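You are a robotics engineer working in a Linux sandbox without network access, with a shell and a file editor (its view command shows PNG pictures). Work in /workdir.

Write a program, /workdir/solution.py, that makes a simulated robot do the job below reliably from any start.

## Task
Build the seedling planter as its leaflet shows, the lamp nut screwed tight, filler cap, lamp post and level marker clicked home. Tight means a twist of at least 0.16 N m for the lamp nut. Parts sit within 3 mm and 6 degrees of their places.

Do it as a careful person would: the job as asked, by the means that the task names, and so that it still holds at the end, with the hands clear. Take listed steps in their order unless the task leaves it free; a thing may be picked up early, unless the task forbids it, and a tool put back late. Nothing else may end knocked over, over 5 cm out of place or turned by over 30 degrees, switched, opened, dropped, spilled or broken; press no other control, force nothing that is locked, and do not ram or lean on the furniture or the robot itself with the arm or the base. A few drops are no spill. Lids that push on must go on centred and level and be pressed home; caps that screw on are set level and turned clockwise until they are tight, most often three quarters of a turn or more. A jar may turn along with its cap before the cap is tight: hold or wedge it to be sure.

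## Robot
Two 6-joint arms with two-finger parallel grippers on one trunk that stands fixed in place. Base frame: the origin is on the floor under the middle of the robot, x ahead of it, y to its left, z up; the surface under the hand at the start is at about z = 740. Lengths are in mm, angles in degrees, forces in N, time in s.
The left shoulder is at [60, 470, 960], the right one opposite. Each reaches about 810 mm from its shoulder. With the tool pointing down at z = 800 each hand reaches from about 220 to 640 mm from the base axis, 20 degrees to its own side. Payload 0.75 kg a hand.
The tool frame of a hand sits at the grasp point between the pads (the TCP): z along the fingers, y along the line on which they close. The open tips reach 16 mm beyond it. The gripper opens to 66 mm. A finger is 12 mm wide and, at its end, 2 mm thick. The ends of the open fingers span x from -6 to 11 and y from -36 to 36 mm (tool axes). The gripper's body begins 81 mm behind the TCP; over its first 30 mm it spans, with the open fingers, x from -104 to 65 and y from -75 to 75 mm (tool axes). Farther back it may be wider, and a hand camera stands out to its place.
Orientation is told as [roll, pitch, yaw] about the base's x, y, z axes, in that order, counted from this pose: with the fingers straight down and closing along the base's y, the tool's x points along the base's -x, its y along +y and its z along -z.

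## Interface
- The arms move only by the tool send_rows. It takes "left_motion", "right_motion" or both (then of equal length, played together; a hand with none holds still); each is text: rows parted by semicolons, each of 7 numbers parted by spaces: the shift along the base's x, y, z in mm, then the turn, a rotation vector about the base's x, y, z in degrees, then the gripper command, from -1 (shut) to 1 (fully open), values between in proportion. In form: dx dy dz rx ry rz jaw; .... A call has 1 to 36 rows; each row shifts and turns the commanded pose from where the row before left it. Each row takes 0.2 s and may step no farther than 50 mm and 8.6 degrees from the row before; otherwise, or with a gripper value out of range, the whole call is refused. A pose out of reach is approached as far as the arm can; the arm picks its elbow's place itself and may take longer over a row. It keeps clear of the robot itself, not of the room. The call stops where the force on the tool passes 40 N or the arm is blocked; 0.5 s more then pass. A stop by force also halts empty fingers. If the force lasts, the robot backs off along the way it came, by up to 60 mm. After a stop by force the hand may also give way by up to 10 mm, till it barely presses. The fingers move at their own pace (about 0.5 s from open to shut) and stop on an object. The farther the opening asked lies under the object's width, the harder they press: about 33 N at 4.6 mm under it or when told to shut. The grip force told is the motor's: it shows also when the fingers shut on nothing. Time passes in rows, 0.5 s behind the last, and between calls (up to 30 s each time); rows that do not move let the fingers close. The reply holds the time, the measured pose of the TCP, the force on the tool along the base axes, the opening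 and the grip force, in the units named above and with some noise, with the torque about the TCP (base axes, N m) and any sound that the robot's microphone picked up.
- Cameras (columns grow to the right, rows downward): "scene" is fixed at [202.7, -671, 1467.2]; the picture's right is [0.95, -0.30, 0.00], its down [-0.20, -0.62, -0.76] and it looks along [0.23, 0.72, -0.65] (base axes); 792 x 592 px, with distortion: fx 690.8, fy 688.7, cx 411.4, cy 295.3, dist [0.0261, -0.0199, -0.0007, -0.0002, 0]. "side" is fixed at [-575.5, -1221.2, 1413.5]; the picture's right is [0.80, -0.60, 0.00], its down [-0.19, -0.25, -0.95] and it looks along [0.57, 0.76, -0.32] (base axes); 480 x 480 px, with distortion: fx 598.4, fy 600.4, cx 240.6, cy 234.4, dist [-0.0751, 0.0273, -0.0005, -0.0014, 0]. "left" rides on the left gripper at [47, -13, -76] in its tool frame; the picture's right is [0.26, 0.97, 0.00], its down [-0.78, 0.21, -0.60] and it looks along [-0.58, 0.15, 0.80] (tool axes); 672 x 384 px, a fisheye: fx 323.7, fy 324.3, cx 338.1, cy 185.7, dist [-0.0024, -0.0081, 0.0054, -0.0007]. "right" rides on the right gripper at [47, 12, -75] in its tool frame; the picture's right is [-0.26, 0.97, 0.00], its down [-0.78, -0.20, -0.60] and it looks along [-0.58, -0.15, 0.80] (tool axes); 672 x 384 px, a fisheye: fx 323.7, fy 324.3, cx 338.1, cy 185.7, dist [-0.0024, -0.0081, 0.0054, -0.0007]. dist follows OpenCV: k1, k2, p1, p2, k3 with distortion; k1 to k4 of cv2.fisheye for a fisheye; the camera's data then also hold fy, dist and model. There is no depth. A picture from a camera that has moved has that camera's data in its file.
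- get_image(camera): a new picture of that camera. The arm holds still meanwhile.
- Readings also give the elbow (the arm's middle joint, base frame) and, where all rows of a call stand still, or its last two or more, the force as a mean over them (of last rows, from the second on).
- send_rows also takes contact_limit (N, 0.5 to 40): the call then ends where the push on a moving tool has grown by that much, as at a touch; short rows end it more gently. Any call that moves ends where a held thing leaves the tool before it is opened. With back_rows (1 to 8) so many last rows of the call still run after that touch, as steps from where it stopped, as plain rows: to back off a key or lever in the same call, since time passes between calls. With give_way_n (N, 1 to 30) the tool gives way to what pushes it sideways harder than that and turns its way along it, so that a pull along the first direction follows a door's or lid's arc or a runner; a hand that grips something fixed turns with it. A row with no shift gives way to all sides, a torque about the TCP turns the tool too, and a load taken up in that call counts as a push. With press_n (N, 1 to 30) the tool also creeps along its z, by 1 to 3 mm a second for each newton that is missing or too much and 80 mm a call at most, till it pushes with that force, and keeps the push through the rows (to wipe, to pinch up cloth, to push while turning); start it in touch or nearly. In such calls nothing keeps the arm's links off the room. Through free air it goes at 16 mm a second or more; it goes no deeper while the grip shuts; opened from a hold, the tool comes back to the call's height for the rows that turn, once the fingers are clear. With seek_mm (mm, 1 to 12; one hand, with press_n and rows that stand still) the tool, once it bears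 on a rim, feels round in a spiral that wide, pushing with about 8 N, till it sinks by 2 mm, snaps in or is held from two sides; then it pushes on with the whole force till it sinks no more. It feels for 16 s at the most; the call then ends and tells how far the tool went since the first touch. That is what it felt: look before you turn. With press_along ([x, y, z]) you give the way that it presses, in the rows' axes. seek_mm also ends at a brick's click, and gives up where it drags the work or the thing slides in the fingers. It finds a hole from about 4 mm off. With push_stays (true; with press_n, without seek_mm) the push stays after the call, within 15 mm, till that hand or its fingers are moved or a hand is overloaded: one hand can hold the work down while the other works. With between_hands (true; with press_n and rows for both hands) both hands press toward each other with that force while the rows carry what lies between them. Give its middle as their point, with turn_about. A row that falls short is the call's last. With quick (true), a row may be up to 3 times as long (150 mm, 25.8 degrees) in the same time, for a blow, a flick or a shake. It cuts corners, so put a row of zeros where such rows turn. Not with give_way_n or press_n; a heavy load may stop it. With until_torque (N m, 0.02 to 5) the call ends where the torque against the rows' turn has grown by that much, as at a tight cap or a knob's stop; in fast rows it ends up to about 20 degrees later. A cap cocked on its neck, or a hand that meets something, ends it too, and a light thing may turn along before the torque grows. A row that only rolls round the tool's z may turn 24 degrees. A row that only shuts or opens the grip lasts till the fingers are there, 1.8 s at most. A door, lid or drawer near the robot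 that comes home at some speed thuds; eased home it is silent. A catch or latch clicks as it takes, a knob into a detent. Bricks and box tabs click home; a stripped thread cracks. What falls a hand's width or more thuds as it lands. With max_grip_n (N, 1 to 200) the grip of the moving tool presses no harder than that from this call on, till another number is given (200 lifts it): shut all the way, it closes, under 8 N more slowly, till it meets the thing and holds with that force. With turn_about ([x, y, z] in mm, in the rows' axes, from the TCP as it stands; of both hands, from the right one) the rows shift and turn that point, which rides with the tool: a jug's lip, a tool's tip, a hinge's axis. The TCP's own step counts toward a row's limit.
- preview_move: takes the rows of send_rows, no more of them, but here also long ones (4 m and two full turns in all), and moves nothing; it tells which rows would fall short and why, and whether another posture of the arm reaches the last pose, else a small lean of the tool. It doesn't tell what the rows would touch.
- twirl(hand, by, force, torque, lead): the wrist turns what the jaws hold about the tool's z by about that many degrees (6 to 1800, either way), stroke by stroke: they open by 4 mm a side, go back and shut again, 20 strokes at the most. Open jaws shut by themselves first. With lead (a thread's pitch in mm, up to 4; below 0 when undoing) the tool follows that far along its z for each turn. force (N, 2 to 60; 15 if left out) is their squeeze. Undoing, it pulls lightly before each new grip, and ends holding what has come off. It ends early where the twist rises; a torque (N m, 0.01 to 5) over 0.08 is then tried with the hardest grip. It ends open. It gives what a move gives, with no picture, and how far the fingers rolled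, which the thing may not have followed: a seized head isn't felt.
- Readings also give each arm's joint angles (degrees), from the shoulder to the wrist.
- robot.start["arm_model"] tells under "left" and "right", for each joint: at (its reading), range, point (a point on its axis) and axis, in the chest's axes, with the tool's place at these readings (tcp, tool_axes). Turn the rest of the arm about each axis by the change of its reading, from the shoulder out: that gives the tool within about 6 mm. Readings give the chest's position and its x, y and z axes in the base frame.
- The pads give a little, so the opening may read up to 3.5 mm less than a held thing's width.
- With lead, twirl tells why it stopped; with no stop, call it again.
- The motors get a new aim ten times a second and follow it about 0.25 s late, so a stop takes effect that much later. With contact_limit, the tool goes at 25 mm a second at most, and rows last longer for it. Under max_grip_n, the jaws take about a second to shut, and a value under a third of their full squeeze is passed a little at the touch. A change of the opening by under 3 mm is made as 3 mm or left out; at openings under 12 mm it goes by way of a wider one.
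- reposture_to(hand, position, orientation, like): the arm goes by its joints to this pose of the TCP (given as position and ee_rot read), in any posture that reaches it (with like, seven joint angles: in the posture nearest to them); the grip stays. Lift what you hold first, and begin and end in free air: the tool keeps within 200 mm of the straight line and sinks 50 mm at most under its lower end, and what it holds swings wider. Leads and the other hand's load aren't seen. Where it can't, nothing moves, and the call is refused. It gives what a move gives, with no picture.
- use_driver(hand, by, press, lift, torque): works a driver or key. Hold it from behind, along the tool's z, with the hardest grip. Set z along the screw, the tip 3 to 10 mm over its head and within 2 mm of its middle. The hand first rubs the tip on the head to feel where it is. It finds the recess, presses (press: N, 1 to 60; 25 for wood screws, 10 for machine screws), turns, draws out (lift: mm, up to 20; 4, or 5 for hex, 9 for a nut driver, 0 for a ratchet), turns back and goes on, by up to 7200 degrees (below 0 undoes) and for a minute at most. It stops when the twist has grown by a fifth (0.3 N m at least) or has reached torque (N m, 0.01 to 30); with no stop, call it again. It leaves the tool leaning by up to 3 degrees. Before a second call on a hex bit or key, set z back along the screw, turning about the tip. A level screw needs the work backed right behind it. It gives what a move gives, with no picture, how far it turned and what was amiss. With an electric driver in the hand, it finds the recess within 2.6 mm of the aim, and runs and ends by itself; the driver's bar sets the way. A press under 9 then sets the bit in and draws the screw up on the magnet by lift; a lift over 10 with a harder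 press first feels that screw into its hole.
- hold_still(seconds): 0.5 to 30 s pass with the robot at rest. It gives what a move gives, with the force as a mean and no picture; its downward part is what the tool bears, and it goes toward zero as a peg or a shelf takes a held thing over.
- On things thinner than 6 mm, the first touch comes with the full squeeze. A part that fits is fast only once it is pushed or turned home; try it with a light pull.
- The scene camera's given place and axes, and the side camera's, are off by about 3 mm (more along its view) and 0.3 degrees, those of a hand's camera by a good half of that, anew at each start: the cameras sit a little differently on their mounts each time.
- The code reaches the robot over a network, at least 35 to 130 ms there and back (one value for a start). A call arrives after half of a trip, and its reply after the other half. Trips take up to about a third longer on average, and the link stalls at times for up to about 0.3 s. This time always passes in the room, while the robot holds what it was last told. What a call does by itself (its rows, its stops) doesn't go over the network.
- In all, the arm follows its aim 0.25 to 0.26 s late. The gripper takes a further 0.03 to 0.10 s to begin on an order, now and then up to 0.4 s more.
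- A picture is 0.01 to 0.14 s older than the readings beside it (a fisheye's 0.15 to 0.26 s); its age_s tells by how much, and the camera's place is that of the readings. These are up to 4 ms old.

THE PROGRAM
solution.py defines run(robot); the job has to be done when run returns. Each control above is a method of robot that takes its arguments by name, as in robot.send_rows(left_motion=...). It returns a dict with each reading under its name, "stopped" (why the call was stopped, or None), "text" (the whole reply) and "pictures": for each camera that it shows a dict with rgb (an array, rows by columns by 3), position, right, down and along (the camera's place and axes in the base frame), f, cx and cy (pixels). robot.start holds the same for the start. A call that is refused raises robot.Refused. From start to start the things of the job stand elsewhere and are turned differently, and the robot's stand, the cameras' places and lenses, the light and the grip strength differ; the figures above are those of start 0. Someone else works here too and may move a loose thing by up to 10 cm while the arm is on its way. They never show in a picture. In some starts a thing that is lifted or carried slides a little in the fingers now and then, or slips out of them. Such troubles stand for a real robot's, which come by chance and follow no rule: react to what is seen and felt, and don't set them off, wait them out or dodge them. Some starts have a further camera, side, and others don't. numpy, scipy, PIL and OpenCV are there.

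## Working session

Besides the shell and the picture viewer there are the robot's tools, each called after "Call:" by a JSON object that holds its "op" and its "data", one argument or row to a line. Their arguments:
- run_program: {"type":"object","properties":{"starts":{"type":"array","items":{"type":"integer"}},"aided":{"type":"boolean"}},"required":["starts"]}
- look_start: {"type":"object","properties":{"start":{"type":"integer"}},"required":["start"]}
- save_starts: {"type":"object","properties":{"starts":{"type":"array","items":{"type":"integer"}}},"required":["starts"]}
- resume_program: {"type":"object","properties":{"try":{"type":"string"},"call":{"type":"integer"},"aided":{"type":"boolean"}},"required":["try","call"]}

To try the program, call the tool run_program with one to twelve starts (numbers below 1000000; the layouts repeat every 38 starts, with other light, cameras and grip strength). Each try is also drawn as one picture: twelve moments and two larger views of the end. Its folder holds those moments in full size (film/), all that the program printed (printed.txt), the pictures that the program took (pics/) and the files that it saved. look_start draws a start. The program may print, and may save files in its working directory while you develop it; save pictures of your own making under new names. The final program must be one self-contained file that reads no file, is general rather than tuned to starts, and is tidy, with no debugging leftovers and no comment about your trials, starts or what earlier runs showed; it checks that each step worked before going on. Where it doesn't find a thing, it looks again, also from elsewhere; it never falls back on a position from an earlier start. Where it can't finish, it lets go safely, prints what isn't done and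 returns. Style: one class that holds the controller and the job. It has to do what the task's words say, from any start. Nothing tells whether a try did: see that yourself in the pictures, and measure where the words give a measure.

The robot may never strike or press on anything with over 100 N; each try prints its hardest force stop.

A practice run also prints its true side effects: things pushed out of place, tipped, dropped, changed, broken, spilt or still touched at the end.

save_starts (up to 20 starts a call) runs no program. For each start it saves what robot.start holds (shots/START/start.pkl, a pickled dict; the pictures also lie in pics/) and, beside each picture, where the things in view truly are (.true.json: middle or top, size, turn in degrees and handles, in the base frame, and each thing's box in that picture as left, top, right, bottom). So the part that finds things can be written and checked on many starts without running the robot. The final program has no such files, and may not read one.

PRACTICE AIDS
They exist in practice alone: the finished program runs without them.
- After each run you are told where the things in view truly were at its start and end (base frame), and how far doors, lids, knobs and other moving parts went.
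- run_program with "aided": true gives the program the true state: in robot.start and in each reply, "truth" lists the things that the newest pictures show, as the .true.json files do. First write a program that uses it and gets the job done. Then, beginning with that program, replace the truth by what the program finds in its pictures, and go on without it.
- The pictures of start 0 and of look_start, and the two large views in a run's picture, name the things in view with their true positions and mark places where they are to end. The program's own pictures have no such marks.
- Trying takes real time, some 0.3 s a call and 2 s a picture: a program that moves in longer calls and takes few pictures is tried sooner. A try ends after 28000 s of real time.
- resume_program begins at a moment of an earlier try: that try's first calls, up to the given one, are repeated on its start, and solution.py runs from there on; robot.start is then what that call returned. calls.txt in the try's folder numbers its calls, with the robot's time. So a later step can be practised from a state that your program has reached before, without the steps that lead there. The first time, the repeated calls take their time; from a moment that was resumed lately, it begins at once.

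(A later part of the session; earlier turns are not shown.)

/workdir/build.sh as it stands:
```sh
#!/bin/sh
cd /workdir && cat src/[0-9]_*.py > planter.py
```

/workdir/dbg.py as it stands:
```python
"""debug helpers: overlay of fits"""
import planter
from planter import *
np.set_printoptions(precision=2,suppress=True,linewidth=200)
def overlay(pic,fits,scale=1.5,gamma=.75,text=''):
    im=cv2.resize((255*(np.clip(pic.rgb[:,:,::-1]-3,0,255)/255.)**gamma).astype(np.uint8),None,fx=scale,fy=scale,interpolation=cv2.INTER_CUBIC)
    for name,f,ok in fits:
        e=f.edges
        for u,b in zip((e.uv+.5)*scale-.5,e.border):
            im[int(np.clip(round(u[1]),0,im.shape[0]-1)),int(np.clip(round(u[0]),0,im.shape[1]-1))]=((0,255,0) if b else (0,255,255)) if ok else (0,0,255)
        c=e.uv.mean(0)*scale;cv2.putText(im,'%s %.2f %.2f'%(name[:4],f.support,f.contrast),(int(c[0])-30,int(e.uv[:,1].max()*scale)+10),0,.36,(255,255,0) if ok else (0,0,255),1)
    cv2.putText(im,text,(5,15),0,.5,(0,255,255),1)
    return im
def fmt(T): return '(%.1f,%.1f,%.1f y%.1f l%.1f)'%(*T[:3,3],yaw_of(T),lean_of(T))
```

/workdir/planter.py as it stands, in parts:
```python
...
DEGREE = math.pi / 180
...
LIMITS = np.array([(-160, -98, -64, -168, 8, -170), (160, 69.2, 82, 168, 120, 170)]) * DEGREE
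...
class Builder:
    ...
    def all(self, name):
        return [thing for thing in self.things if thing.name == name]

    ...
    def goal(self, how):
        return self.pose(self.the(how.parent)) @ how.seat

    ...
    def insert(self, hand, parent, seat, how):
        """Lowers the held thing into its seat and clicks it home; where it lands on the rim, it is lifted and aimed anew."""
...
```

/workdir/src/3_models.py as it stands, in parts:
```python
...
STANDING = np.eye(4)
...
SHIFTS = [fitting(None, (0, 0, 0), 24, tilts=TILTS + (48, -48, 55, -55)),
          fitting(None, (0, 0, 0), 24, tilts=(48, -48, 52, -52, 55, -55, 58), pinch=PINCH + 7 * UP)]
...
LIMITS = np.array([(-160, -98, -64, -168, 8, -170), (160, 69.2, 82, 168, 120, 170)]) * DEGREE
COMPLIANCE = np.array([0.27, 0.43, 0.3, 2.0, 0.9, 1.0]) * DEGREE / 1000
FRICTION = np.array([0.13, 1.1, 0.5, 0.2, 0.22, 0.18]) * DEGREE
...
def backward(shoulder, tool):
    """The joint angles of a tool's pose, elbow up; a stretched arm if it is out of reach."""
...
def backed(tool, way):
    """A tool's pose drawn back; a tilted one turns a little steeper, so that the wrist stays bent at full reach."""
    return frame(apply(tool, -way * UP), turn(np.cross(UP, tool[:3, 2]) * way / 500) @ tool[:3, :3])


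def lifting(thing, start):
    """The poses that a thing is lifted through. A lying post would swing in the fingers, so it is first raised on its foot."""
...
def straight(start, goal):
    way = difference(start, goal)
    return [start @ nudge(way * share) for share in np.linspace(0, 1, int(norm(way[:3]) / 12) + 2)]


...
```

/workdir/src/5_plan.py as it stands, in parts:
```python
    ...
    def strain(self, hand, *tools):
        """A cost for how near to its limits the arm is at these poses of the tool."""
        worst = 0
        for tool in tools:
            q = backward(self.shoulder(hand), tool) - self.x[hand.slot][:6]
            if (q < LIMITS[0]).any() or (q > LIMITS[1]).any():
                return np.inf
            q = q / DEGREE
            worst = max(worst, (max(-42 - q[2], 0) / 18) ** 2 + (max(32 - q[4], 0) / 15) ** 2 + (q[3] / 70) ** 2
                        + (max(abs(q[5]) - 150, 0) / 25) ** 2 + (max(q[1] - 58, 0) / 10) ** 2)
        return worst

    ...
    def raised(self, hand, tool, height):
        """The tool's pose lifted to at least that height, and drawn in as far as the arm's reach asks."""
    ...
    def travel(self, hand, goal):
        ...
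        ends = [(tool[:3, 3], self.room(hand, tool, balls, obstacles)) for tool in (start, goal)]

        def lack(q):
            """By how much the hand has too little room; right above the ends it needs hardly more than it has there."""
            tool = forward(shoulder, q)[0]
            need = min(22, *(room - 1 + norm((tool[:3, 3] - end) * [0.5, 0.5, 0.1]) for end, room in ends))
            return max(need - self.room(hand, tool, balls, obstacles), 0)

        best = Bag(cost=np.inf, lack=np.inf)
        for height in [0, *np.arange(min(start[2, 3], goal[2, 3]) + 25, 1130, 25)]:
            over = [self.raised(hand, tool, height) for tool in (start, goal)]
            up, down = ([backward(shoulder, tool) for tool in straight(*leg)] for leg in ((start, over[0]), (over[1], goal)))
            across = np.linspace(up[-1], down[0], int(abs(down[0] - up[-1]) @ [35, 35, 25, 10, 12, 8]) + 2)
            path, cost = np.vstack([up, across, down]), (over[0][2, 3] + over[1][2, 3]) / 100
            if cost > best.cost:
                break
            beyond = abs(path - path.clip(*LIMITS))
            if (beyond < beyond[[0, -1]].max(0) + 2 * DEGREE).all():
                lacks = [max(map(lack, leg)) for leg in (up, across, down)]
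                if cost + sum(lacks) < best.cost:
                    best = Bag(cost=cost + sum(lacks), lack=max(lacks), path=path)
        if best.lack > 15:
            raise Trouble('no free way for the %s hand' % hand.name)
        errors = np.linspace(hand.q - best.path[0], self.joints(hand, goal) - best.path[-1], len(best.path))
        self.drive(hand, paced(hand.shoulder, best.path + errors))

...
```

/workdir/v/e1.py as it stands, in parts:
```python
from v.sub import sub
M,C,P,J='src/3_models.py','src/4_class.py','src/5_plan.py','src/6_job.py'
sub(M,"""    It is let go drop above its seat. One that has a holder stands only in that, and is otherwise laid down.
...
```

```bash
cd /workdir && cat src/2_eye.py; cat v/dry.py; cat v/t30.py
```

```text
# ---------------------------------------------------------------- pictures

MOUNT = frame((47.23, -12.4, -75.65), Rotation.from_matrix(
    [[0.256, -0.7758, -0.5767], [0.9667, 0.2054, 0.1527], [0, -0.5966, 0.8025]]).as_matrix())
MOUNTS = {'left': MOUNT, 'right': np.diag([1, -1, 1, 1.0]) @ MOUNT @ np.diag([-1, 1, 1, 1.0])}
# A finger in the tool's frame, y counted outward from its pad: two convex hulls, and three sharp edges.
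FINGER_HULLS = [np.array([(-1.2, 0, 16), (9, 0, 16.3), (-1.2, 2.4, 16), (8.5, 2.4, 16), (-28, 7.5, -60), (22, 6, -47),
                          (21.5, 26, -45), (-28, 26, -60), (22, 6, -66), (22, 26, -66)]),
                np.array([(x, y, z) for y in (4.5, 25.5)
                          for x, z in ((22, -43), (29, -46), (32, -51), (31, -57), (24, -61), (22, -72), (0, -66))])]
FINGER_EDGES = [((-2.39, 0.32, 12.6), (-20.83, 5.38, -39), 30), ((9.28, 3.83, 12.5), (16.47, 18.31, -22.5), 24),
                ((7.8, 0.13, 16.23), (1.2, 0, 15.97), 8)]


def project(pic, P):
    """Pixels of points given in the fisheye camera's frame."""
    k = pic.dist
    r = np.hypot(P[..., 0], P[..., 1]) + 1e-9
    t = np.minimum(np.arctan2(r, P[..., 2]), 1.6)
    t2 = t * t
    bent = t * (1 + t2 * (k[0] + t2 * (k[1] + t2 * (k[2] + t2 * k[3]))))
    return P[..., :2] * (bent / r)[..., None] * pic.focal + pic.centre


def rays(pic, uv):
    """Unit rays of pixels, in the camera's frame."""
    m = (uv - pic.centre) / pic.focal
    for _ in range(3):
        t = norm(m)[:, None] + 1e-9
        P = np.c_[m * np.sin(t) / t, np.cos(t)]
        m = m + (uv - project(pic, P)) / pic.focal
    return P


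def pixels(pic, uv):
    """Rows and columns of the nearest pixels."""
    height, width = pic.free.shape
    return (uv[..., 1] + 0.5).astype(int).clip(0, height - 1), (uv[..., 0] + 0.5).astype(int).clip(0, width - 1)


def picture(data, mount, gap):
    """A hand camera's reply, with the pixels that neither the fingers nor the lens's rim hide."""
    rgb = np.asarray(data['rgb']) + np.float32(3)
    pic = Bag(rgb=rgb, focal=np.array([data['f'], data['fy']]), centre=np.array([data['cx'], data['cy']]),
              dist=np.array(data['dist']))
    rows, columns = np.indices(rgb.shape[:2])
    mask = (np.hypot(columns - pic.centre[0], rows - pic.centre[1]) > 345).astype(np.uint8)
    mask[[0, -1]] = mask[:, [0, -1]] = 1
    t = np.linspace(0, 1, 7)[:, None, None, None]
    for side in (1, -1):
        for hull in FINGER_HULLS:
            P = apply(inverse(mount), (hull + [0, gap / 2, 0]) * [1, side, 1])
            lines = project(pic, P[:, None] + t * (P - P[:, None])).round().astype(np.int32)
            for a, b, c in itertools.combinations(range(len(P)), 3):
                cv2.fillPoly(mask, [np.vstack([lines[:, a, b], lines[:, b, c], lines[:, c, a]])], 1)
    pic.free = cv2.dilate(mask, np.ones((7, 7), np.uint8)) == 0
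    return pic


def table_colour(pic, about, reach):
    """Log brightness, redness and greenness of the lit table top, sought within reach of about; None if little is seen."""
    tint = np.log(cv2.GaussianBlur(pic.rgb, (0, 0), 1.5)[pic.free][::3]) @ TO_TINT.T
    tint = tint[(abs(tint[:, 1] - about[1]) < reach) & (abs(tint[:, 2] - about[2]) < 0.06) & (tint[:, 0] > 3.9)]
    if len(tint) < 2500:
        return None
    counts, bins = np.histogram(tint[:, 1], 45, (-0.55, -0.1))
    tint = tint[abs(tint[:, 1] - bins[np.convolve(counts, np.ones(5), 'same').argmax()] - 0.005) < 0.04]
    return np.median(tint[tint[:, 0] >= np.median(tint[:, 0])], 0) if len(tint) else None


def develop(pic, table):
    """Adds the picture's colours, balanced on the table top, and each pixel's chance of being each colour."""
    rgb = pic.rgb / np.float32(np.exp(np.linalg.solve(TO_TINT, table)))
    pic.linear = cv2.GaussianBlur(rgb, (0, 0), 0.7) @ TO_TINT.T
    tint = cv2.split(np.log(cv2.GaussianBlur(rgb, (0, 0), 1.1)) @ TO_TINT.T)
    odds = np.zeros((len(COLOURS), *pic.free.shape), np.float32)
    for i in range(STEEL):
        miss = sum(((layer - float(m)) / float(s)) ** 2 for layer, m, s in zip(tint, TINTS[i], SPREADS[i]))
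        odds[i] = 1 / float(SPREADS[i].prod()) / np.square(np.square(1 + miss / 10) * (1 + miss / 10))
    pic.chance = odds / (odds.sum(0) + 0.5)
    pic.chance[STEEL] = pic.chance[COLOURS.index('white')] + pic.chance[COLOURS.index('clear')]


def visible_edges(pic, model, pose, others=()):
    """The seen edges of a model at pose (camera's frame) and the colours on both sides; others are (model, pose)."""
    eye = inverse(pose)[:3, 3]
    c = contour(model, eye)
    uv = project(pic, apply(pose, c.P))
    start = c.P + c.lift
    bare = np.flatnonzero(c.seen)
    bare = bare[pierced(model, start[bare], eye) == 0]
    i = bare[pic.free[pixels(pic, uv[bare])]]
    end = start + 300 * unit(c.P - eye)
    behind = np.zeros(len(start), int)
    for other, place in others:
        there = inverse(place) @ pose
        i = i[pierced(other, apply(there, start[i]), apply(there, eye)) == 0]
        hit = other.colours[pierced(other, apply(there, start[i]), apply(there, end[i]))]
        behind[i] = np.where(hit > 0, hit, behind[i])
    hit = model.colours[pierced(model, start[i], end[i])]
    inner, outer = model.colours[c.part[i]], np.where(hit > 0, hit, behind[i])
    return placed(pic, pose, Bag(P=c.P[i], across=c.across[i], inner=inner, outer=outer, outline=c.outline[i],
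                                 border=c.outline[i] & (inner != outer), share=len(i) / max(len(bare), 1)))


def placed(pic, pose, edges):
    """Gives edges their pixels and normals at pose, and how far each moves along its normal with a nudge of the pose."""
    P, across = apply(pose, edges.P), edges.across @ pose[:3, :3].T
    edges.uv = project(pic, P)
    slope = (project(pic, P[:, None] + 0.01 * np.eye(3)) - edges.uv[:, None]) / 0.01
    along = np.einsum('nij,ni->nj', slope, np.cross(across, P))
    normal = unit(np.c_[-along[:, 1], along[:, 0]])
    edges.normal = normal * np.sign(np.einsum('nij,ni,nj->n', slope, across, normal))[:, None]
    moves = np.einsum('nij,nj->ni', slope, edges.normal) @ pose[:3, :3]
    edges.moves = np.c_[moves, np.cross(edges.P, moves)]
    return edges


def find_edges(pic, edges, reach):
    """How far along its normal each edge truly lies (pixels), and how clear it is (0 to 1)."""
    steps = np.arange(-reach - 1.5, reach + 1.6, 0.5)
    side = np.c_[-edges.normal[:, 1], edges.normal[:, 0]][:, None]
    spots = edges.uv[:, None] + steps[:, None] * edges.normal[:, None]
    line = sum(cv2.remap(pic.linear, (spots + k * side).astype(np.float32), None, cv2.INTER_LINEAR,
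                         borderMode=cv2.BORDER_REPLICATE) for k in (-1.2, 0, 1.2)) / 3
    drop = line[:, :-4] - line[:, 4:]
    light = np.exp(TINTS[:, :1])
    colours = np.c_[light, light * TINTS[:, 1:]]
    key = unit((colours[edges.inner] - colours[edges.outer]) * [0.12, 0.6, 1]) * [0.3, 0.8, 1]
    plain = ~edges.border | (edges.inner == STEEL)
    # Among other parts the shade washes colours out, so there the step in brightness counts by itself too.
    shaded = 0.2 * drop[..., 0] * np.sign(key[:, :1]) * (edges.outer[:, None] > 0)
    strength = np.where(plain[:, None], 0.25 * abs(drop[..., 0]), np.maximum((drop * key[:, None]).sum(2), shaded))
    a, b, c = strength[:, :-2], strength[:, 1:-1], strength[:, 2:]
    score = ((b >= a) & (b > c)) * np.clip(b, 0, 0.06) * np.exp(-0.5 * (steps[3:-3] / (0.6 * reach)) ** 2)
    rows, best = np.arange(len(score)), score.argmax(1)
    a, b, c = a[rows, best], b[rows, best], c[rows, best]
    offset = steps[3:-3][best] + 0.25 * np.clip((a - c) / (a - 2 * b + c - 1e-9), -1, 1)
    return offset, (score[rows, best] > 0) * np.clip((b - 0.008) / 0.04, 0, 1) * np.where(plain, 0.5, 1)


def contrast(pic, edges, chosen, shifts, depth):
    """For each shift (pixels): how well the chosen edges part their own colour from the rest, from -1 to 1."""
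    i = np.flatnonzero(chosen & (edges.inner != STEEL))
    i = i[::len(i) // 90 + 1]
    inside, outside = (pixels(pic, edges.uv[i] + shifts[:, None] + k * depth * edges.normal[i]) for k in (-1, 1))
    step = pic.chance[(edges.inner[i], *inside)] - pic.chance[(edges.inner[i], *outside)]
    return (step * pic.free[inside] * pic.free[outside]).sum(1) / max(len(i), 1)


def fit(pic, model, pose, spread, others=()):
    """Fits a model to the picture from pose (camera's frame), whose nudge has the covariance spread.

    Gives the pose found, what the picture alone tells about a nudge of it, and how well it fits; None if out of view.
    """
    edges = visible_edges(pic, model, pose, others)
    if edges.border.sum() < 10:
        return None
    doubt = 3 * np.sqrt(((edges.moves @ spread) * edges.moves).sum(1).max())
    move = np.zeros(6)
    if doubt > 4:
        steps = np.linspace(-1, 1, 2 * int(min(doubt, 18)) + 1) * min(doubt, 70)
        shifts = np.stack(np.meshgrid(steps, steps), -1).reshape(-1, 2)
        score = contrast(pic, edges, edges.border, shifts, 1 + steps[1] - steps[0]) - 0.15 * (norm(shifts) / doubt) ** 2
        weighted = edges.moves.T * 5 / len(edges.P)
        move = spread @ np.linalg.solve(np.eye(6) + weighted @ edges.moves @ spread,
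                                        weighted @ edges.normal @ shifts[score.argmax()])
    first = min(doubt, 4 + 40 * model.size / norm(apply(pose, model.middle)), 14)
    for k, reach in enumerate([r for r in (14, 10, 7, 5) if r <= first] + [4, 3, 2, 2]):
        found = pose @ nudge(move)
        if doubt > 4 and (k == 0 or reach == 3):
            edges = visible_edges(pic, model, found, others)
            if edges.border.sum() < 10:
                return None
        offset, clear = find_edges(pic, placed(pic, found, edges), reach)
        weight = clear / (1 + (3 * offset / reach) ** 2) ** 2 / max(0.5, reach / 3) ** 2
        # The last column lets the whole outline swell, as blur and errors of the model make it seem to.
        swell = edges.outline * (0.25 + 0.1 * norm(edges.moves[:, :3]))
        moves = np.c_[edges.moves, swell]
        sums = (moves.T * weight) @ np.c_[moves, offset]
        sums = sums[:6] - np.outer(sums[:6, 6], sums[6]) / (sums[6, 6] + 1)
        weights, pull = sums[:, :6], sums[:, 7]
        move = spread @ np.linalg.solve(np.eye(6) + weights @ spread, pull + weights @ move)
    close = (abs(offset) < 0.8 + 0.25 * norm(edges.moves[:, :3])) & (clear > 0.1)
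    # Borders in the shade of other parts may not show, so those against the table can vouch for the fit alone.
    score, support, parting = max((close[chosen].mean() + max(parting, 0) / 2, close[chosen].mean(), parting)
                                  for chosen in (edges.border, edges.border & (edges.outer == 0))
                                  if chosen.sum() >= min(20, edges.border.sum())
                                  for parting in contrast(pic, edges, chosen, np.zeros((1, 2)), 2.5))
    return Bag(pose=found, weights=weights, pull=pull, edges=edges, count=edges.border.sum(), share=edges.share,
               support=support, contrast=parting, score=score)


def fit_mount(pic, mount, gap):
    """The camera's true pose on the tool, from the open fingers' edges in its picture."""
    P = np.vstack([np.linspace(a, b, n) for a, b, n in FINGER_EDGES])
    along = np.vstack([np.tile(np.subtract(b, a), (n, 1)) for a, b, n in FINGER_EDGES])
    P, along, out = (np.vstack([v, v * [1, -1, 1]]) for v in (P + [0, gap / 2, 0], along, P - [4, 2, 0]))
    across = np.cross(along, P - mount[:3, 3])
    black = np.full(len(P), COLOURS.index('black'))
    edges = Bag(P=P, across=unit(across * (across * out).sum(1)[:, None]), inner=black, outer=0 * black, border=black > 0)
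    prior = np.diag(np.array([1.5, 1.5, 1.8, 0.002, 0.002, 0.002]) ** -2.0)
    move = np.zeros(6)
    for reach in (16, 14, 10, 6, 4, 3, 2, 2):
        found = mount @ nudge(move)
        offset, clear = find_edges(pic, placed(pic, inverse(found), edges), reach)
        moves = -edges.moves @ adjoint(found)
        weighted = moves.T * clear / (1 + (2 * offset / reach) ** 2) ** 2 / max(0.7, reach / 4) ** 2
        move = move + np.linalg.solve(weighted @ moves + prior, weighted @ offset - prior @ move)
    return mount @ nudge(move)


def silhouette(pic, model, pose):
    """About the pixels that a model covers at pose (camera's frame), with a margin."""
    covered, uv = np.zeros(pic.free.shape, np.uint8), project(pic, apply(pose, model.P)).astype(np.int32)
    for part in np.unique(model.part):
        cv2.fillConvexPoly(covered, cv2.convexHull(uv[model.part == part]), 1)
    return cv2.dilate(covered, np.ones((5, 5), np.uint8)) > 0


def grain(pic):
    """The direction of the edge at each pixel, as a doubled angle, so that it is the same in any light."""
    level = np.log(cv2.GaussianBlur(pic.rgb, (0, 0), 1.2) + np.float32(8))
    slope = cv2.Sobel(level, -1, 1, 0) + 1j * cv2.Sobel(level, -1, 0, 1)
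    doubled = (slope * slope).sum(2) / ((abs(slope) ** 2).sum(2) + 0.15)
    return np.dstack([doubled.real, doubled.imag]).astype(np.float32)


def unmoved(before, now):
    """Whether a patch of an earlier picture's grain fits the present grain best where it was."""
    fits = cv2.matchTemplate(np.pad(now, ((12, 12), (12, 12), (0, 0))), before, cv2.TM_CCORR)
    return fits[11:14, 11:14].max() >= max(fits.max(), 0.35 * (before ** 2).sum())


def patches(pic, camera, chance, height, cell, swell):
    """The likely pixels, cast onto a level plane: the middles of the cells of each connected patch."""
    rows, columns = np.nonzero(cv2.blur(chance, (3, 3))[::2, ::2] > 0.55)
    sight = rays(pic, 2.0 * np.c_[columns, rows]) @ camera[:3, :3].T
    sight = sight[sight[:, 2] < -0.3]
    spots = camera[:2, 3] + sight[:, :2] * ((height - camera[2, 3]) / sight[:, 2:])
    grid = np.zeros((np.ptp(WORK_AREA, axis=0) // cell + 1).astype(int), np.uint8)
    grid[tuple(((spots[within(spots, WORK_AREA)] - WORK_AREA[0]) // cell).astype(int).T)] = 1
    count, labels = cv2.connectedComponents(cv2.dilate(grid, np.ones((2 * swell + 1,) * 2, np.uint8)))
    return [(np.argwhere(labels == k) + 0.5) * cell + WORK_AREA[0] for k in range(1, count)
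            if 0.15 < grid[labels == k].sum() / 100]


def guesses(pic, camera, model, rests, unknown):
    """Poses on the table, the likeliest first, at which the model's outline would bound its colours among unknown."""
    body = model.parts[0]
    seed, size = (body.lo + body.hi) / 2, norm(body.hi - body.lo) / 2
    cell = np.clip(min(size / 10, (body.hi - body.lo)[0] / 4), 2, 9)
    own = pic.chance[np.unique(model.colours)[1:]].sum(0)
    found = []
    for spots in patches(pic, camera, pic.chance[model.colours[1]] * unknown, apply(rests[0], seed)[2], cell, 2):
        spots = spots[::len(spots) // 900 + 1]
        for rest in rests:
            shifts = np.c_[spots - apply(rest, seed)[:2], np.zeros(len(spots))]
            eye = apply(inverse(rest), camera[:3, 3] - np.median(shifts, 0))
            c = contour(model, eye)
            i = np.flatnonzero(c.outline & c.seen & ((model.colours[c.part] != STEEL) | (c.part == 1)))
            i = i[::len(i) // 90 + 1]
            start, sight = c.P[i] + c.lift[i], 300 * unit(c.P[i] - eye)
            i = i[pierced(model, start, start - sight) + pierced(model, start, start + sight) == 0]
            inside, outside = (pixels(pic, project(pic, apply(inverse(camera), shifts[:, None] + apply(rest, P))))
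                               for P in (c.P[i] - cell * c.across[i], c.P[i] + cell * c.across[i]))
            step = np.where(pic.free[inside] & pic.free[outside], own[inside] * unknown[inside] - own[outside], 0.15)
            score = step.sum(1) / max(len(i), 1)
            found += [(score[k], frame(shifts[k]) @ rest) for k in np.argsort(-score)[:40] if score[k] > 0.3]
    poses = []
    for _, pose in sorted(found, key=lambda entry: -entry[0]):
        if all(norm(apply(pose, seed) - apply(p, seed)) > size or np.trace(p[:3, :3].T @ pose[:3, :3]) < 0.9 for p in poses):
            poses.append(pose)
    return poses[:6]


def within(P, area):
    return ((P[..., :2] > area[0]) & (P[..., :2] < area[1])).all(-1)


"""kinematic dry run: dry.py [-v] layouts..."""
import sys;sys.path.insert(0,'/workdir')
from dbg import *
import pickle,time,traceback,os
PO=pickle.load(open('/workdir/v/poses.pkl','rb'))
LEAF={0:(724,150),1:(724,70),2:(730,40),3:(741,68),6:(722,30),10:(720,-5),13:(717,42),14:(712,-35),15:(730,-15),17:(741,38),18:(731,55),22:(726,38),30:(718,-22),33:(730,55)}
def layout(k):
    P=dict(PO[k]);P['post']=[upright(686,-296 if k else -194)]
    if 'nut' in P and P['nut'][0][1,3]>0: del P['nut']
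    for n in('cap','nut'):
        j=k
        while n not in P:
            j=(j+1)%38;c=PO[j].get(n)
            if c and c[0][1,3]<200 and min(distance(KINDS[m].model.parts,apply(inverse(T),c[0][:3,3]+[0,0,9])[None])[0] for m in P for T in P[m])>45: P[n]=c
    return P
class R:
    def __init__(s,st): s.start=st
class Dry(Builder):
    def __init__(s,k,v):
        super().__init__(R(pickle.load(open('/workdir/shots/%d/start.pkl'%k,'rb'))));s.v=v;s.t=0;s.pics=0;s.notes=[];s.worst=99;s.parks=0
        for n,Ts in layout(k).items():
            for t,T in zip(s.all(n),Ts): s.put(t,None,T,[0]*6)
        s.floor=0;tr=s.pose(s.the('trough'));s.fixtures.append(obstacle(LEAFLET.model,upright(*LEAF.get(k,(tr[0,3]+140,tr[1,3])))@LEAFLET_SLOPE))
        s.fixtures.append(obstacle(shape(HOLDER), s.pose(s.the('post'))))
        s.workplace=max(WORKPLACES, key=lambda pose: min(s.trough_room(pose), 20))
        for h,o in zip(s.hands,(2.5,2.5)): s.x[h.slot.start+4]=o*DEGREE
        if os.environ.get('E'):
            for h in s.hands: i=h.slot.start;s.x[i+1]=0;s.x[i+3]=-3*DEGREE;s.x[i+4]=0;s.x[i+12]=-float(os.environ['E']);s.x[i+14]=1.5
    def survey(s): pass
    def find_all(s): pass
    def send(s,h,aims,*a,**k): s.t+=.2*len(aims)+.6;return True
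    def roll(s,h,a,**k):
        if k and getattr(s,'turned',0)>38: a=h.q[5]
        s.t+=.2*abs(a-h.q[5])/.35+1;s.turned=getattr(s,'turned',0)+max(a-h.q[5],0);h.q=np.r_[h.q[:5],a];h.twist=.35*(s.turned>38)
    def drive(s,h,path,free=True,**k):
        s.t+=.2*len(path)+1;h.q=np.array(path[-1])
        if min(q[4] for q in path)<5*DEGREE or max(q[1] for q in path)>69.8*DEGREE or max(abs(q[5]) for q in path)>178*DEGREE: s.notes.append('LIMIT')
        return True
    def bear(s,h,st): return super().bear(h,[(p,0*f,r) for p,f,r in st])
    def grip(s,h,o,*a): h.opening=o;h.gap=max(o,getattr(s,'w',0)-1);s.t+=1.2
    def look(s,h,*w,**k):
        s.pics+=1
        for t in w:
            t.seen=True
            if t.name=='nut' and t.done: t.base=frame((0,0,178))
        return True
    def push(s,h,*a): s.t+=3;s.snaps=1
    def insist(s,f,*a): return f(*a)
    def set_down(s,h,*a): s.notes[-1]+='P';return super().set_down(h,*a)
    def pick(s,t,w):
        s.w=w.width;T=s.pose(t)@w.grasp;tilt=(180-lean_of(w.grasp))*np.sign(-w.grasp[2,0])
        if s.v: print('PICK',t.name,fmt(s.pose(t)),w.hand.name,'cost %.1f tilt %.0f'%(w.cost,tilt),(s.joints(w.hand,T)/DEGREE).round(0))
        s.notes.append('%s%s%.0f/%.0f'%(t.name[:3],w.hand.name[0].upper(),w.cost,tilt));return super().pick(t,w)
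    def let_go(s,h,o):
        if s.v and h.held: print('   drop',fmt(s.pose(h.held)),(h.q/DEGREE).round(0))
        return super().let_go(h,o)
    def job(s):
        s.fetch_trough()
        for n,fs in FITTINGS.items():
            for k in range(len(fs)): s.fit_in(n,k)
        s.tighten();s.withdraw()
def one(a):
    k,v=a;b=Dry(k,v);t=time.time()
    try: b.job()
    except Exception as e:
        b.notes.append('\n   FAIL '+(repr(e) if isinstance(e,Trouble) and not v else traceback.format_exc()))
    return '%d t=%d pics=%d cpu=%.0f %s'%(k,b.t,b.pics,time.time()-t,' '.join(n for n in b.notes if v or not n.endswith(('0/0','0/10','0/-10'))))
if __name__=='__main__':
    v='-v' in sys.argv;ks=[int(a) for a in sys.argv[1:] if a!='-v'] or range(38)
    import multiprocessing as mp
    for r in (map if v else mp.Pool(2).imap)(one,[(k,v) for k in ks]): print(r,flush=True)
import sys;sys.path.insert(0,'/workdir')
from v.dry import *
k=int(sys.argv[1]);b=Dry(k,False)
orig=Builder.travel
def tr(s,hand,goal):
    try: return orig(s,hand,goal)
    except Trouble:
        self=s;print(s.notes[-3:],hand.name,hand.held and hand.held.name,fmt(s.pose(hand)),fmt(goal),(hand.q/DEGREE).round(),(s.joints(hand,goal)/DEGREE).round())
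        start, obstacles = self.pose(hand), self.obstacles(hand.held)
        balls = hand_balls(max(hand.opening, hand.gap))
        if hand.held: balls = np.vstack([balls, points_of(hand.held.model, inverse(start) @ self.pose(hand.held))])
        ends = [(tool[:3, 3], self.room(hand, tool, balls, obstacles)) for tool in (start, goal)];print(ends)
        def lack(q):
            tool = forward(s.shoulder(hand), q)[0]
            need = min(22, *(room - 1 + norm((tool[:3, 3] - end) * [0.5, 0.5, 0.1]) for end, room in ends))
            return max(need - self.room(hand, tool, balls, obstacles), 0)
        for height in [0, *np.arange(min(start[2, 3], goal[2, 3]) + 25, 1130, 25)]:
            over = [self.raised(hand, tool, height) for tool in (start, goal)]
            up, down = ([backward(s.shoulder(hand), tool) for tool in straight(*leg)] for leg in ((start, over[0]), (over[1], goal)))
            across = np.linspace(up[-1], down[0], int(abs(down[0] - up[-1]) @ [35, 35, 25, 10, 12, 8]) + 2)
            path=np.vstack([up, across, down]);print(round(height),np.round([max(map(lack, leg)) for leg in (up, across, down)],1),(path.min(0)/DEGREE).round(),(path.max(0)/DEGREE).round())
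        raise
Builder.travel=tr
try: b.job()
except Trouble as e: print(e)
```

```bash
cd /workdir
python - <<'EOF'
import sys;sys.path.insert(0,'/workdir')
from v.sub import sub
sub('src/5_plan.py',"beyond[[0, -1]].max(0) + 2 * DEGREE).all()","beyond[[0, -1]].max(0) + OVERRUN).all()")
sub('src/3_models.py',"COMPLIANCE = np.array(","OVERRUN = np.array([10, 2, 2, 5, 3, 4.5]) * DEGREE\nCOMPLIANCE = np.array(")
sub('src/5_plan.py',"""            worst = max(worst, (max(-42 - q[2], 0) / 18) ** 2 + (max(32 - q[4], 0) / 15) ** 2 + (q[3] / 70) ** 2
                        + (max(abs(q[5]) - 150, 0) / 25) ** 2 + (max(q[1] - 58, 0) / 10) ** 2)
""","""            excess = np.array([(q[1] - 58) / 10, (-42 - q[2]) / 18, abs(q[3]) / 70, (32 - q[4]) / 15, (q[4] - 102) / 5,
                               (abs(q[5]) - 150) / 20]).clip(0)
            worst = max(worst, excess @ excess)
""")
EOF
./build.sh; E=14 OMP_NUM_THREADS=1 python v/dry.py 17 30
```

```text
17 t=904 pics=135 cpu=28 pumL0/0P floL0/0P capL0/-10P nutR0/0P marR0/0P pumL1/-20 capR1/20 potL1/-20 pluL6/-52 domR1/-20 posR1/-30P domR10/-55P domR2/-30
30 t=880 pics=132 cpu=27 pumL0/0P floL0/0P capL0/-10P marR0/0P pumL1/-20 capR1/20 pluL2/-38P potL7/-55P potL1/-20 pluL1/-20 domR1/-20 domR3/-38 posR2/-38
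```

```bash
cd /workdir && (time E=14 OMP_NUM_THREADS=1 python v/dry.py) 2>&1 | cut -c1-260
```

```text
0 t=887 pics=136 cpu=28 floL0/0P capL0/0P marL0/-10P pumL0/-10P floL0/-10P capL0/0P troR1/0 capL1/-20 potL1/20 pluL1/-30 domR1/-20 domR3/-30 posR3/-38 nutR1/0
1 t=834 pics=129 cpu=26 floL0/0P capR0/-10P nutR0/0P marR0/0P pumL1/-20 capR1/20 potL6/-52 pluL1/20 domR1/-20 domR6/-52P domR2/-30 posR2/-38
2 t=839 pics=126 cpu=24 pumR0/0P floL0/0P capR0/10P marR0/0P troR2/-10 pumR2/10 capR1/-20 potL1/20 pluL1/-30 domR1/-20 domR2/-30 posR2/-38
3 t=865 pics=132 cpu=26 pumL2/20P floL0/0P capL0/-10P marR0/0P troR1/-10 pumL2/-20 capR1/20 potL6/-52P potL1/-20 pluL1/-20 domR1/-20 posR1/-30P domR4/-45
4 t=821 pics=126 cpu=23 pumL0/0P floL0/0P capL0/-10P marR0/0P troR2/20 pumL1/20 capR1/20 potL1/20 pluL3/-38 domR1/-20 domR2/-30 posR2/-38
5 t=821 pics=126 cpu=23 pumL0/-10P floL0/0P capL0/-10P marR0/0P pumL1/-10 capR1/20 potL1/20 pluL2/-30 domR1/-20 domR2/-30 posR2/-38
6 t=868 pics=132 cpu=26 pumL0/0P floL0/0P capR0/-10P nutR0/0P marR0/0P troR2/20 pumL1/-20 capR1/20 potL1/20 pluL1/-30 pluL2/-38 domR0/-20 posR1/-30P domR4/-45
7 t=840 pics=126 cpu=25 pumL0/0P floL0/10P capR0/-10P marR0/0P pumL1/-20 capR1/-20 potL1/20 pluL3/-45 domR1/-20 domR4/-38 posR2/-38
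8 t=837 pics=129 cpu=25 pumL0/0P floL0/0P capR1/-10P nutR0/0P marR0/0P troR1/-10 pumL1/-20 capR1/-20 potL1/20 pluL4/-45 domR1/-20 domR4/-45 posR2/-38
9 t=842 pics=126 cpu=23 pumL0/0P floR0/10P capL0/0P marR0/0P troR1/20 pumL1/-20 capL1/-30 potL2/-38 pluL5/-52 domR1/-20 domR6/-52 posR2/-38
10 t=831 pics=126 cpu=24 floL0/0P capL0/0P nutR0/0P marL0/-10P troR2/20 pumL1/-20 capL1/-30 potL2/-38 pluL3/-38 domR1/-20 domR2/-30 posR2/-38
11 t=842 pics=129 cpu=26 pumL0/0P floL0/0P capL0/-10P marL0/0P troR3/20 LIMIT LIMIT pumL1/-20 capR1/20 potL1/20 pluL1/-20 domR1/-20 domR6/-52P domR2/-30 posR2/-38
12 t=843 pics=126 cpu=22 pumL0/0P floL0/0P capL0/-10P marR0/0P troR1/-10 pumL1/-20 capR1/20 potL5/-45 pluL3/-38 domR1/-20 domR4/-38 posR2/-38
13 t=838 pics=126 cpu=20 pumL0/0P floL0/0P capL0/-10P marR0/0P pumL1/-10 capR1/20 potL6/-52 pluL1/-20 domR1/-20 domR2/-30 posR2/-38
14 t=853 pics=129 cpu=21 pumL0/0P floL0/0P capL0/-10P marR0/0P pumL1/-10 capR1/20 potL6/-48P potL1/-20 pluL1/-30 domR1/-20 domR3/-38 posR2/-38
15 t=867 pics=135 cpu=23 pumL0/0P floL0/0P capL0/0P nutR0/0P marR0/0P troR2/20 LIMIT LIMIT pumL1/-20 capL1/-30 potL1/-20 potL1/-30 pluL4/-45 domR0/-20 posR1/-30P domR8/-55P domR2/-30
16 t=814 pics=123 cpu=17 floL0/0P capR0/-10P marR0/0P troR2/20 pumL1/-20 capR1/20 potL3/-38 pluL1/-30 domR1/-20 domR2/-30 posR2/-38
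17 t=904 pics=135 cpu=23 pumL0/0P floL0/0P capL0/-10P nutR0/0P marR0/0P pumL1/-20 capR1/20 potL1/-20 pluL6/-52 domR1/-20 posR1/-30P domR10/-55P domR2/-30
18 t=858 pics=132 cpu=19 pumL0/0P floL0/0P capL0/-10P nutR0/0P marR0/0P troR2/20 pumL1/-20 capR1/20 potL1/-20 pluL2/-38 domR1/-20 posR1/-30P domR4/-38
19 t=835 pics=126 cpu=19 pumL0/0P floL0/10P capR0/-10P marR0/0P troR1/-10 pumL1/-20 capR1/-20 potL1/20 pluL3/-38 domR1/-20 domR3/-38 posR2/-38
20 t=855 pics=129 cpu=25 pumL0/0P floR0/10P capR0/-10P marR0/0P pumL1/-20 capR1/-20 potL1/20 pluL1/-30 domR1/-20 domR7/-52P domR2/-30 posR2/-38
21 t=831 pics=126 cpu=21 pumL0/-10P floL0/0P capR0/10P marR0/0P troR1/20 pumL1/-20 capR1/20 potL2/-38 pluL1/-20 domR1/-20 domR2/-30 posR2/-38
22 t=831 pics=126 cpu=21 pumL0/0P floL0/0P capR0/-10P marR0/0P troR2/20 LIMIT LIMIT pumL1/-20 capR1/20 potL4/-45 pluL1/-20 domR1/-20 domR4/-45 posR2/-38
23 t=886 pics=135 cpu=24 floL0/0P capL1/-20P nutR0/0P marR0/0P troR2/20 LIMIT pumL1/-20 decL0/10P capR1/20 potL1/-20 pluL11/52P pluL1/-20 domR0/-20 posR1/-30P domR4/-45
24 t=869 pics=132 cpu=26 pumL1/0P floL0/0P capL0/-10P marL0/0P troR3/20 pumL1/-20 decL2/0 capR1/20 potL1/20 pluL6/-52 domR0/-20 posR1/-30P domR7/-52P domR2/-30
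25 t=797 pics=123 cpu=21 pumL0/0P floL0/0P capR0/-10P troR1/-10 pumL1/20 capR1/20 potL1/20 pluL1/-20 domR1/-20 domR2/-30 posR2/-38
26 t=889 pics=132 cpu=24 pumL0/0P floL0/0P capR0/-10P marR0/0P troR1/-10 pumL1/-20 capR1/20 potL2/-38 pluL1/-20 domR1/-20 posR1/-30P domR10/-55P domR2/-30
27 t=858 pics=129 cpu=22 pumL0/0P floL0/10P capR0/-10P marL0/0P troR1/20 pumL1/-20 capR1/-20 potL4/-45 pluL4/-45 domR1/-20 posR1/-30P domR5/-45
28 t=831 pics=126 cpu=24 pumL0/0P floL0/10P capL0/0P marR0/0P pumL1/-20 capL1/-30 potL5/-45 pluL2/-30 domR0/-20 domR6/-38 posR2/-38
29 t=627 pics=101 cpu=23 pumL0/0P floL0/10P capR0/-10P nutR0/0P marR0/0P troR2/20 pumL1/-20 capR1/-20 potL2/-38 pluL1/-20 domR1/-20 domR11/-55P 
   FAIL Trouble('no free way for the right hand')
30 t=880 pics=132 cpu=28 pumL0/0P floL0/0P capL0/-10P marR0/0P pumL1/-20 capR1/20 pluL2/-38P potL7/-55P potL1/-20 pluL1/-20 domR1/-20 domR3/-38 posR2/-38
31 t=897 pics=135 cpu=30 pumL0/0P floL0/0P capR0/-10P marR0/0P troR1/-10 pumL1/-20 capR1/20 potL4/-45 pluL12/55P pluL1/-20 domR1/-20 posR1/-30P domR8/-55P domR2/-30
32 t=868 pics=126 cpu=25 pumL0/0P floL0/10P capR0/-10P marR0/0P pumL1/-20 capR1/-20 potL3/-38 pluL2/-38 domR1/-20 domR2/-30 posR2/-38
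33 t=857 pics=132 cpu=25 pumL0/0P floL0/0P capL0/-10P nutR0/0P marR0/0P troR1/20 pumL1/-20 capR1/20 potL2/-30 pluL1/-30 domR1/-20 posR1/-30P domR6/-52
34 t=838 pics=129 cpu=28 pumL0/0P floL0/0P capR0/-10P marR0/0P troR1/20 pumL1/-20 capR1/20 potL1/20 pluL1/-20 domR1/-20 domR9/-55P domR2/-30 posR2/-38
35 t=861 pics=129 cpu=25 pumL0/0P floR1/-20P capR0/0P marR0/-10P troR2/20 LIMIT LIMIT pumL1/-20 capR1/-20 potL1/20 pluL3/-38 domR1/-20 posR1/-30P domR4/-45
36 t=827 pics=126 cpu=24 pumL0/0P floL0/0P capR0/-10P marR0/0P troR2/20 pumL1/-20 capR1/20 potL1/20 pluL1/-30 domR1/-20 domR2/-30 posR2/-38
37 t=794 pics=123 cpu=23 pumL0/0P floL0/0P capL0/-10P pumL1/-10 capR1/20 potL2/-38 pluL1/-30 domR1/-20 domR2/-30 posR2/-38

real	7m33.288s
user	14m56.600s
sys	0m0.208s
```

```bash
cd /workdir && E=14 OMP_NUM_THREADS=1 python v/t30.py 29
```

```text
['domR0/10', 'domR1/-20', 'domR11/-55P'] right dome (769.5,-365.4,798.0 y15.0 l125.0) (276.8,-351.5,796.0 y-150.0 l125.0) [  6.  64. -40.  37.  13. 142.] [28. 41. 12.  2. 92. -1.]
[(array([ 769.54, -365.41,  798.05]), np.float64(1.0762312947226071)), (array([ 276.76, -351.48,  796.05]), np.float64(20.0))]
0 [  0.  101.6   0. ] [  6.  41. -40.  -1.  13.  -1.] [ 28.  64.  12.  34.  92. 142.]
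821 [ 4.2 77.3  0. ] [  6.  37. -40.  -1.  13.  -1.] [ 28.  64.  12.  34.  95. 146.]
846 [ 5.5 52.   0. ] [  6.  34. -40.  -1.  13.  -1.] [ 28.  64.  13.  34.  99. 150.]
871 [ 5.8 32.2  0. ] [  6.  30. -40.  -1.  13.  -1.] [ 28.  64.  13.  34. 102. 154.]
896 [ 5.7 30.   0. ] [  6.  27. -40.  -1.  13.  -1.] [ 28.  64.  13.  34. 106. 157.]
921 [ 5.5 30.   0. ] [  6.  24. -41.  -2.  13.  -1.] [ 28.  64.  13.  34. 110. 159.]
946 [ 5.3 28.8  0. ] [  6.  22. -44.  -2.  13.  -2.] [ 28.  64.  13.  34. 113. 162.]
971 [ 5.1 29.6  0. ] [  6.  20. -47.  -2.  13.  -2.] [ 28.  64.  13.  34. 118. 164.]
996 [ 5.  20.7  0. ] [  6.   9. -51.  -2.  13.  -2.] [ 28.  64.  19.  34. 118. 165.]
1021 [ 4.8  0.  26.2] [  6. -29. -57.  -2.  13.  -2.] [ 28.  64.  52.  34. 122. 167.]
1046 [ 4.6  0.  24.1] [  6. -31. -54.  -2.  13.  -3.] [ 28.  64.  48.  34. 128. 167.]
1071 [ 4.5  0.  20.3] [  6. -32. -57.  -3.  13.  -3.] [ 28.  64.  45.  34. 133. 168.]
1096 [ 4.6  0.  17. ] [  6. -33. -56.  -3.  13.  -3.] [ 28.  64.  42.  34. 138. 169.]
1121 [ 5.2  0.  15.4] [  6. -34. -56.  -3.  13.  -4.] [ 28.  64.  40.  34. 143. 169.]
no free way for the right hand
```

```bash
cd /workdir && python - <<'EOF'
import sys;sys.path.insert(0,'/workdir')
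from v.sub import sub
sub('src/5_plan.py',"""        best = Bag(cost=np.inf, lack=np.inf)
        for height in [0, *np.arange(min(start[2, 3], goal[2, 3]) + 25, 1130, 25)]:
            over = [self.raised(hand, tool, height) for tool in (start, goal)]
            up, down = ([backward(shoulder, tool) for tool in straight(*leg)] for leg in ((start, over[0]), (over[1], goal)))
            across = np.linspace(up[-1], down[0], int(abs(down[0] - up[-1]) @ [35, 35, 25, 10, 12, 8]) + 2)
            path, cost = np.vstack([up, across, down]), (over[0][2, 3] + over[1][2, 3]) / 100
            if cost > best.cost:
                break
            beyond = abs(path - path.clip(*LIMITS))
""","""        best, heights = Bag(cost=np.inf, lack=np.inf), [0, *np.arange(min(start[2, 3], goal[2, 3]) + 25, 1130, 25)]
        for pair in [*zip(heights, heights), *itertools.permutations(heights[::2], 2)]:
            over = [self.raised(hand, tool, height) for tool, height in zip((start, goal), pair)]
            cost = (over[0][2, 3] + over[1][2, 3]) / 100
            if cost > best.cost or pair[0] != pair[1] and best.lack < 6:
                continue
            up, down = ([backward(shoulder, tool) for tool in straight(*leg)] for leg in ((start, over[0]), (over[1], goal)))
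            across = np.linspace(up[-1], down[0], int(abs(down[0] - up[-1]) @ [35, 35, 25, 10, 12, 8]) + 2)
            path = np.vstack([up, across, down])
            beyond = abs(path - path.clip(*LIMITS))
""")
EOF
./build.sh; E=14 OMP_NUM_THREADS=1 python v/dry.py 29 17; cat solution.py; cat devrun.py
```

```text
29 t=863 pics=132 cpu=31 pumL0/0P floL0/10P capR0/-10P nutR0/0P marR0/0P troR2/20 pumL1/-20 capR1/-20 potL2/-38 pluL1/-20 domR1/-20 domR11/-55P domR2/-30 posR2/-38
17 t=904 pics=135 cpu=27 pumL0/0P floL0/0P capL0/-10P nutR0/0P marR0/0P pumL1/-20 capR1/20 potL1/-20 pluL6/-52 domR1/-20 posR1/-30P domR10/-55P domR2/-30
import sys;sys.path.insert(0,'/workdir')
from devrun import *
def run(robot):
    b=begin(robot)
    guard(b,b.build)
"""dev wrapper: logs, overlays, checkpoints"""
import sys,os,json,pickle,time,traceback,importlib
sys.path.insert(0,'/workdir')
from dbg import *
class Rob:
    def __init__(s,robot,n=0): s.r=robot;s.start=robot.start;s.n=n;s.log=[];s.last=robot.start;s.Refused=robot.Refused;s.truth=robot.start.get('truth')
    def __getattr__(s,name):
        f=getattr(s.r,name)
        def g(**kw):
            t=time.time();r=f(**kw);s.n+=1
            if 'time_s' in r: s.last=r
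            if r.get('truth'): s.truth=r['truth']
            s.log.append(dict(n=s.n,name=name,kw=kw,r={k:v for k,v in r.items() if k!='pictures'},dt=time.time()-t,pic={c:{k:v for k,v in p.items() if k!='rgb'} for c,p in r.get('pictures',{}).items()}))
            extra=[l for l in r.get('text','').split('\n') if l and not l.startswith(('time_s','left_','right_','chest','stops so far','stopped in row')) and 'joints allow' not in l] if name!='get_image' else []
            if r.get('stopped') or extra: print('   #%d'%s.n,name,'STOP' if r.get('stopped') else '',r.get('stopped') or '',extra)
            return r
        return g
D6=np.array([1,1,1,DEGREE,DEGREE,DEGREE])
class Dev(Builder):
    verbose=2;depth=0
    def say(s,*a): print('#%d'%s.robot.n,*a,flush=True)
    def photograph(s,h): s.pic=super().photograph(h);s.fits=[];return s.pic
    def match(s,pic,h,t):
        f=super().match(pic,h,t)
        if f: s.fits.append([t.name,f,False]);f.t=t
        return f
    def absorb(s,h,t,f):
        for e in s.fits:
            if e[1] is f: e[2]=True
        super().absorb(h,t,f)
    def look(s,h,*w,**k):
        was={id(t):s.pose(t) for t in w if t.base is not None};known=[t.known for t in s.things]
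        ok=super().look(h,*w,**k);os.makedirs('ov',exist_ok=True)
        fits=[e for e in s.fits if e[2] or e[1].support>.45 or e[0] in [t.name for t in w]]
        cv2.imwrite('ov/%03d.jpg'%s.robot.n,overlay(s.pic,fits,text=str(s.robot.n)),[cv2.IMWRITE_JPEG_QUALITY,92])
        q={}
        for n,f,o in s.fits:
            if o or id(f.t) not in q: q[id(f.t)]='%.2f/%.2f/%d'%(f.support,f.contrast,f.count)
        s.say(' look',h.name[0],' '.join('%s%s[%s] d=%s'%('' if t.seen else '!',t.name,q.get(id(t),''),(difference(was[id(t)],s.pose(t))/D6).round(1) if id(t) in was and t.base is not None else '') for t in w),
              *[('+' if t.known else 'LOST ')+t.name+('(%.0f,%.0f)[%s]'%(*s.pose(t)[:2,3],q.get(id(t),''))) for t,k in zip(s.things,known) if k!=t.known])
        s.dump('ov/%03d.pkl'%s.robot.n,h=h.name)
        return ok
    def drive(s,h,path,free=True,**k):
        q0=h.q;r=super().drive(h,path,free,**k)
        e=forward(h.shoulder,h.q)[0][:3,3]-forward(h.shoulder,path[-1])[0][:3,3]
        if s.verbose>1: s.say('   drive',h.name[0],len(path),'mv',((path[-1]-q0)/DEGREE).round(1),'err',((h.q-path[-1])/DEGREE).round(2),'tcp',e.round(1),'' if free else 'C F%s gap %s'%(s.F,h.gap))
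        return r
    def grip(s,h,o,*a): super().grip(h,o,*a);s.say(' grip %.0f'%o,'gap',h.gap,'F',s.robot.last[h.name+'_grip_force'])
    def roll(s,h,a,**k): super().roll(h,a,**k);s.say('   roll to %.0f at %.1f twist %.2f gap %.1f z %.1f'%(a/DEGREE,h.q[5]/DEGREE,h.twist,h.gap,s.pose(h)[2,3]),h.stopped or '')
    def pick(s,t,w):
        T=s.pose(t)@w.grasp;s.say('PICK',t.name,fmt(s.pose(t)),w.hand.name,'cost %.1f tilt %.0f'%(w.cost,180-lean_of(T)),(s.joints(w.hand,T)/DEGREE).round(0));return super().pick(t,w)
    def find(s,t,*a):
        try: return super().find(t,*a)
        except Trouble as e:
            if 'not to be found' in str(e): raise RuntimeError(str(e))
            raise
    def set_down(s,h,seat): s.say('SET DOWN',h.held.name,fmt(seat));return super().set_down(h,seat)
    def miss(s,t,p,seat):
        m=super().miss(t,p,seat);s.say(' miss',t.name,(m/D6).round(1));return m
    def send(s,h,aims,*a,**k):
        try: return super().send(h,aims,*a,**k)
        finally:
            s.F=s.robot.last[h.name+'_contact_force'];s.Tq=s.robot.last[h.name+'_ft_torque']
    def insist(s,step,*a):
        if step.__name__!='rest': s.checkpoint('%s %s'%(step.__name__,a[0] if a else ''))
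        return super().insist(step,*a)
    def dump(s,path,**k):
        class P(pickle.Pickler):
            def persistent_id(p,o): return 'grain' if isinstance(o,np.ndarray) and o.ndim==3 and o.shape[0]>300 else NAMED.get(id(o))
        P(open(path,'wb')).dump(dict(n=s.robot.n,state={k:v for k,v in s.__dict__.items() if k not in('robot','pic','fits')},**k))
    def checkpoint(s,tag):
        s.dump('ck_%03d.pkl'%s.robot.n,tag=tag);s.say('CHECKPOINT',tag,'t=%.0f'%s.robot.last['time_s'],'real %.0f'%(time.time()-T0))
    def show(s):
        print('; '.join(t.name+fmt(s.pose(t)) for t in s.things if t.base is not None))
        for h in s.hands: x=s.x[h.slot];print(h.name,'off',x[:6]/DEGREE,'sag',x[6:12]/DEGREE,'shift',x[12:15],'lag',(h.lag[:12]/DEGREE).round(2))
    def resume(s):
        steps=[(s.fetch_trough,)]*(not s.the('pump').done)
        for n,fs in FITTINGS.items(): steps+=[(s.fit_in,n,k) for k in range(sum(t.done for t in s.all(n)),len(fs))]
        return steps+[(s.tighten,)]
OBJ={**{'k:'+n:k for n,k in KINDS.items()},**{'m:'+n:k.model for n,k in KINDS.items()},**{'s:'+n:k.standing for n,k in KINDS.items()},'bare':KINDS['post'].model,'holder':shape(HOLDER),'leaf':LEAFLET.model,'standing':STANDING,'grain':np.zeros((384,672,2),np.float32)}
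NAMED={id(o):n for n,o in OBJ.items()}
def load(path):
    class U(pickle.Unpickler):
        def persistent_load(u,n): return OBJ[n]
    return U(open(path,'rb')).load()
T0=time.time()
def begin(robot,ck=None,cls=Dev):
    if ck is None: return cls(Rob(robot))
    c=load(ck);b=cls.__new__(cls);b.__dict__.update(c['state']);b.robot=Rob(robot,c['n'])
    for t in b.things: t.model=t.kind.standing if t.parent is None and t.rest is STANDING else t.kind.model
    return b
def guard(b,f):
    try: f()
    except Exception: traceback.print_exc(file=sys.stdout)
    finally:
        b.checkpoint('end');b.show();pickle.dump(b.robot.log,open('log.pkl','wb'))
```

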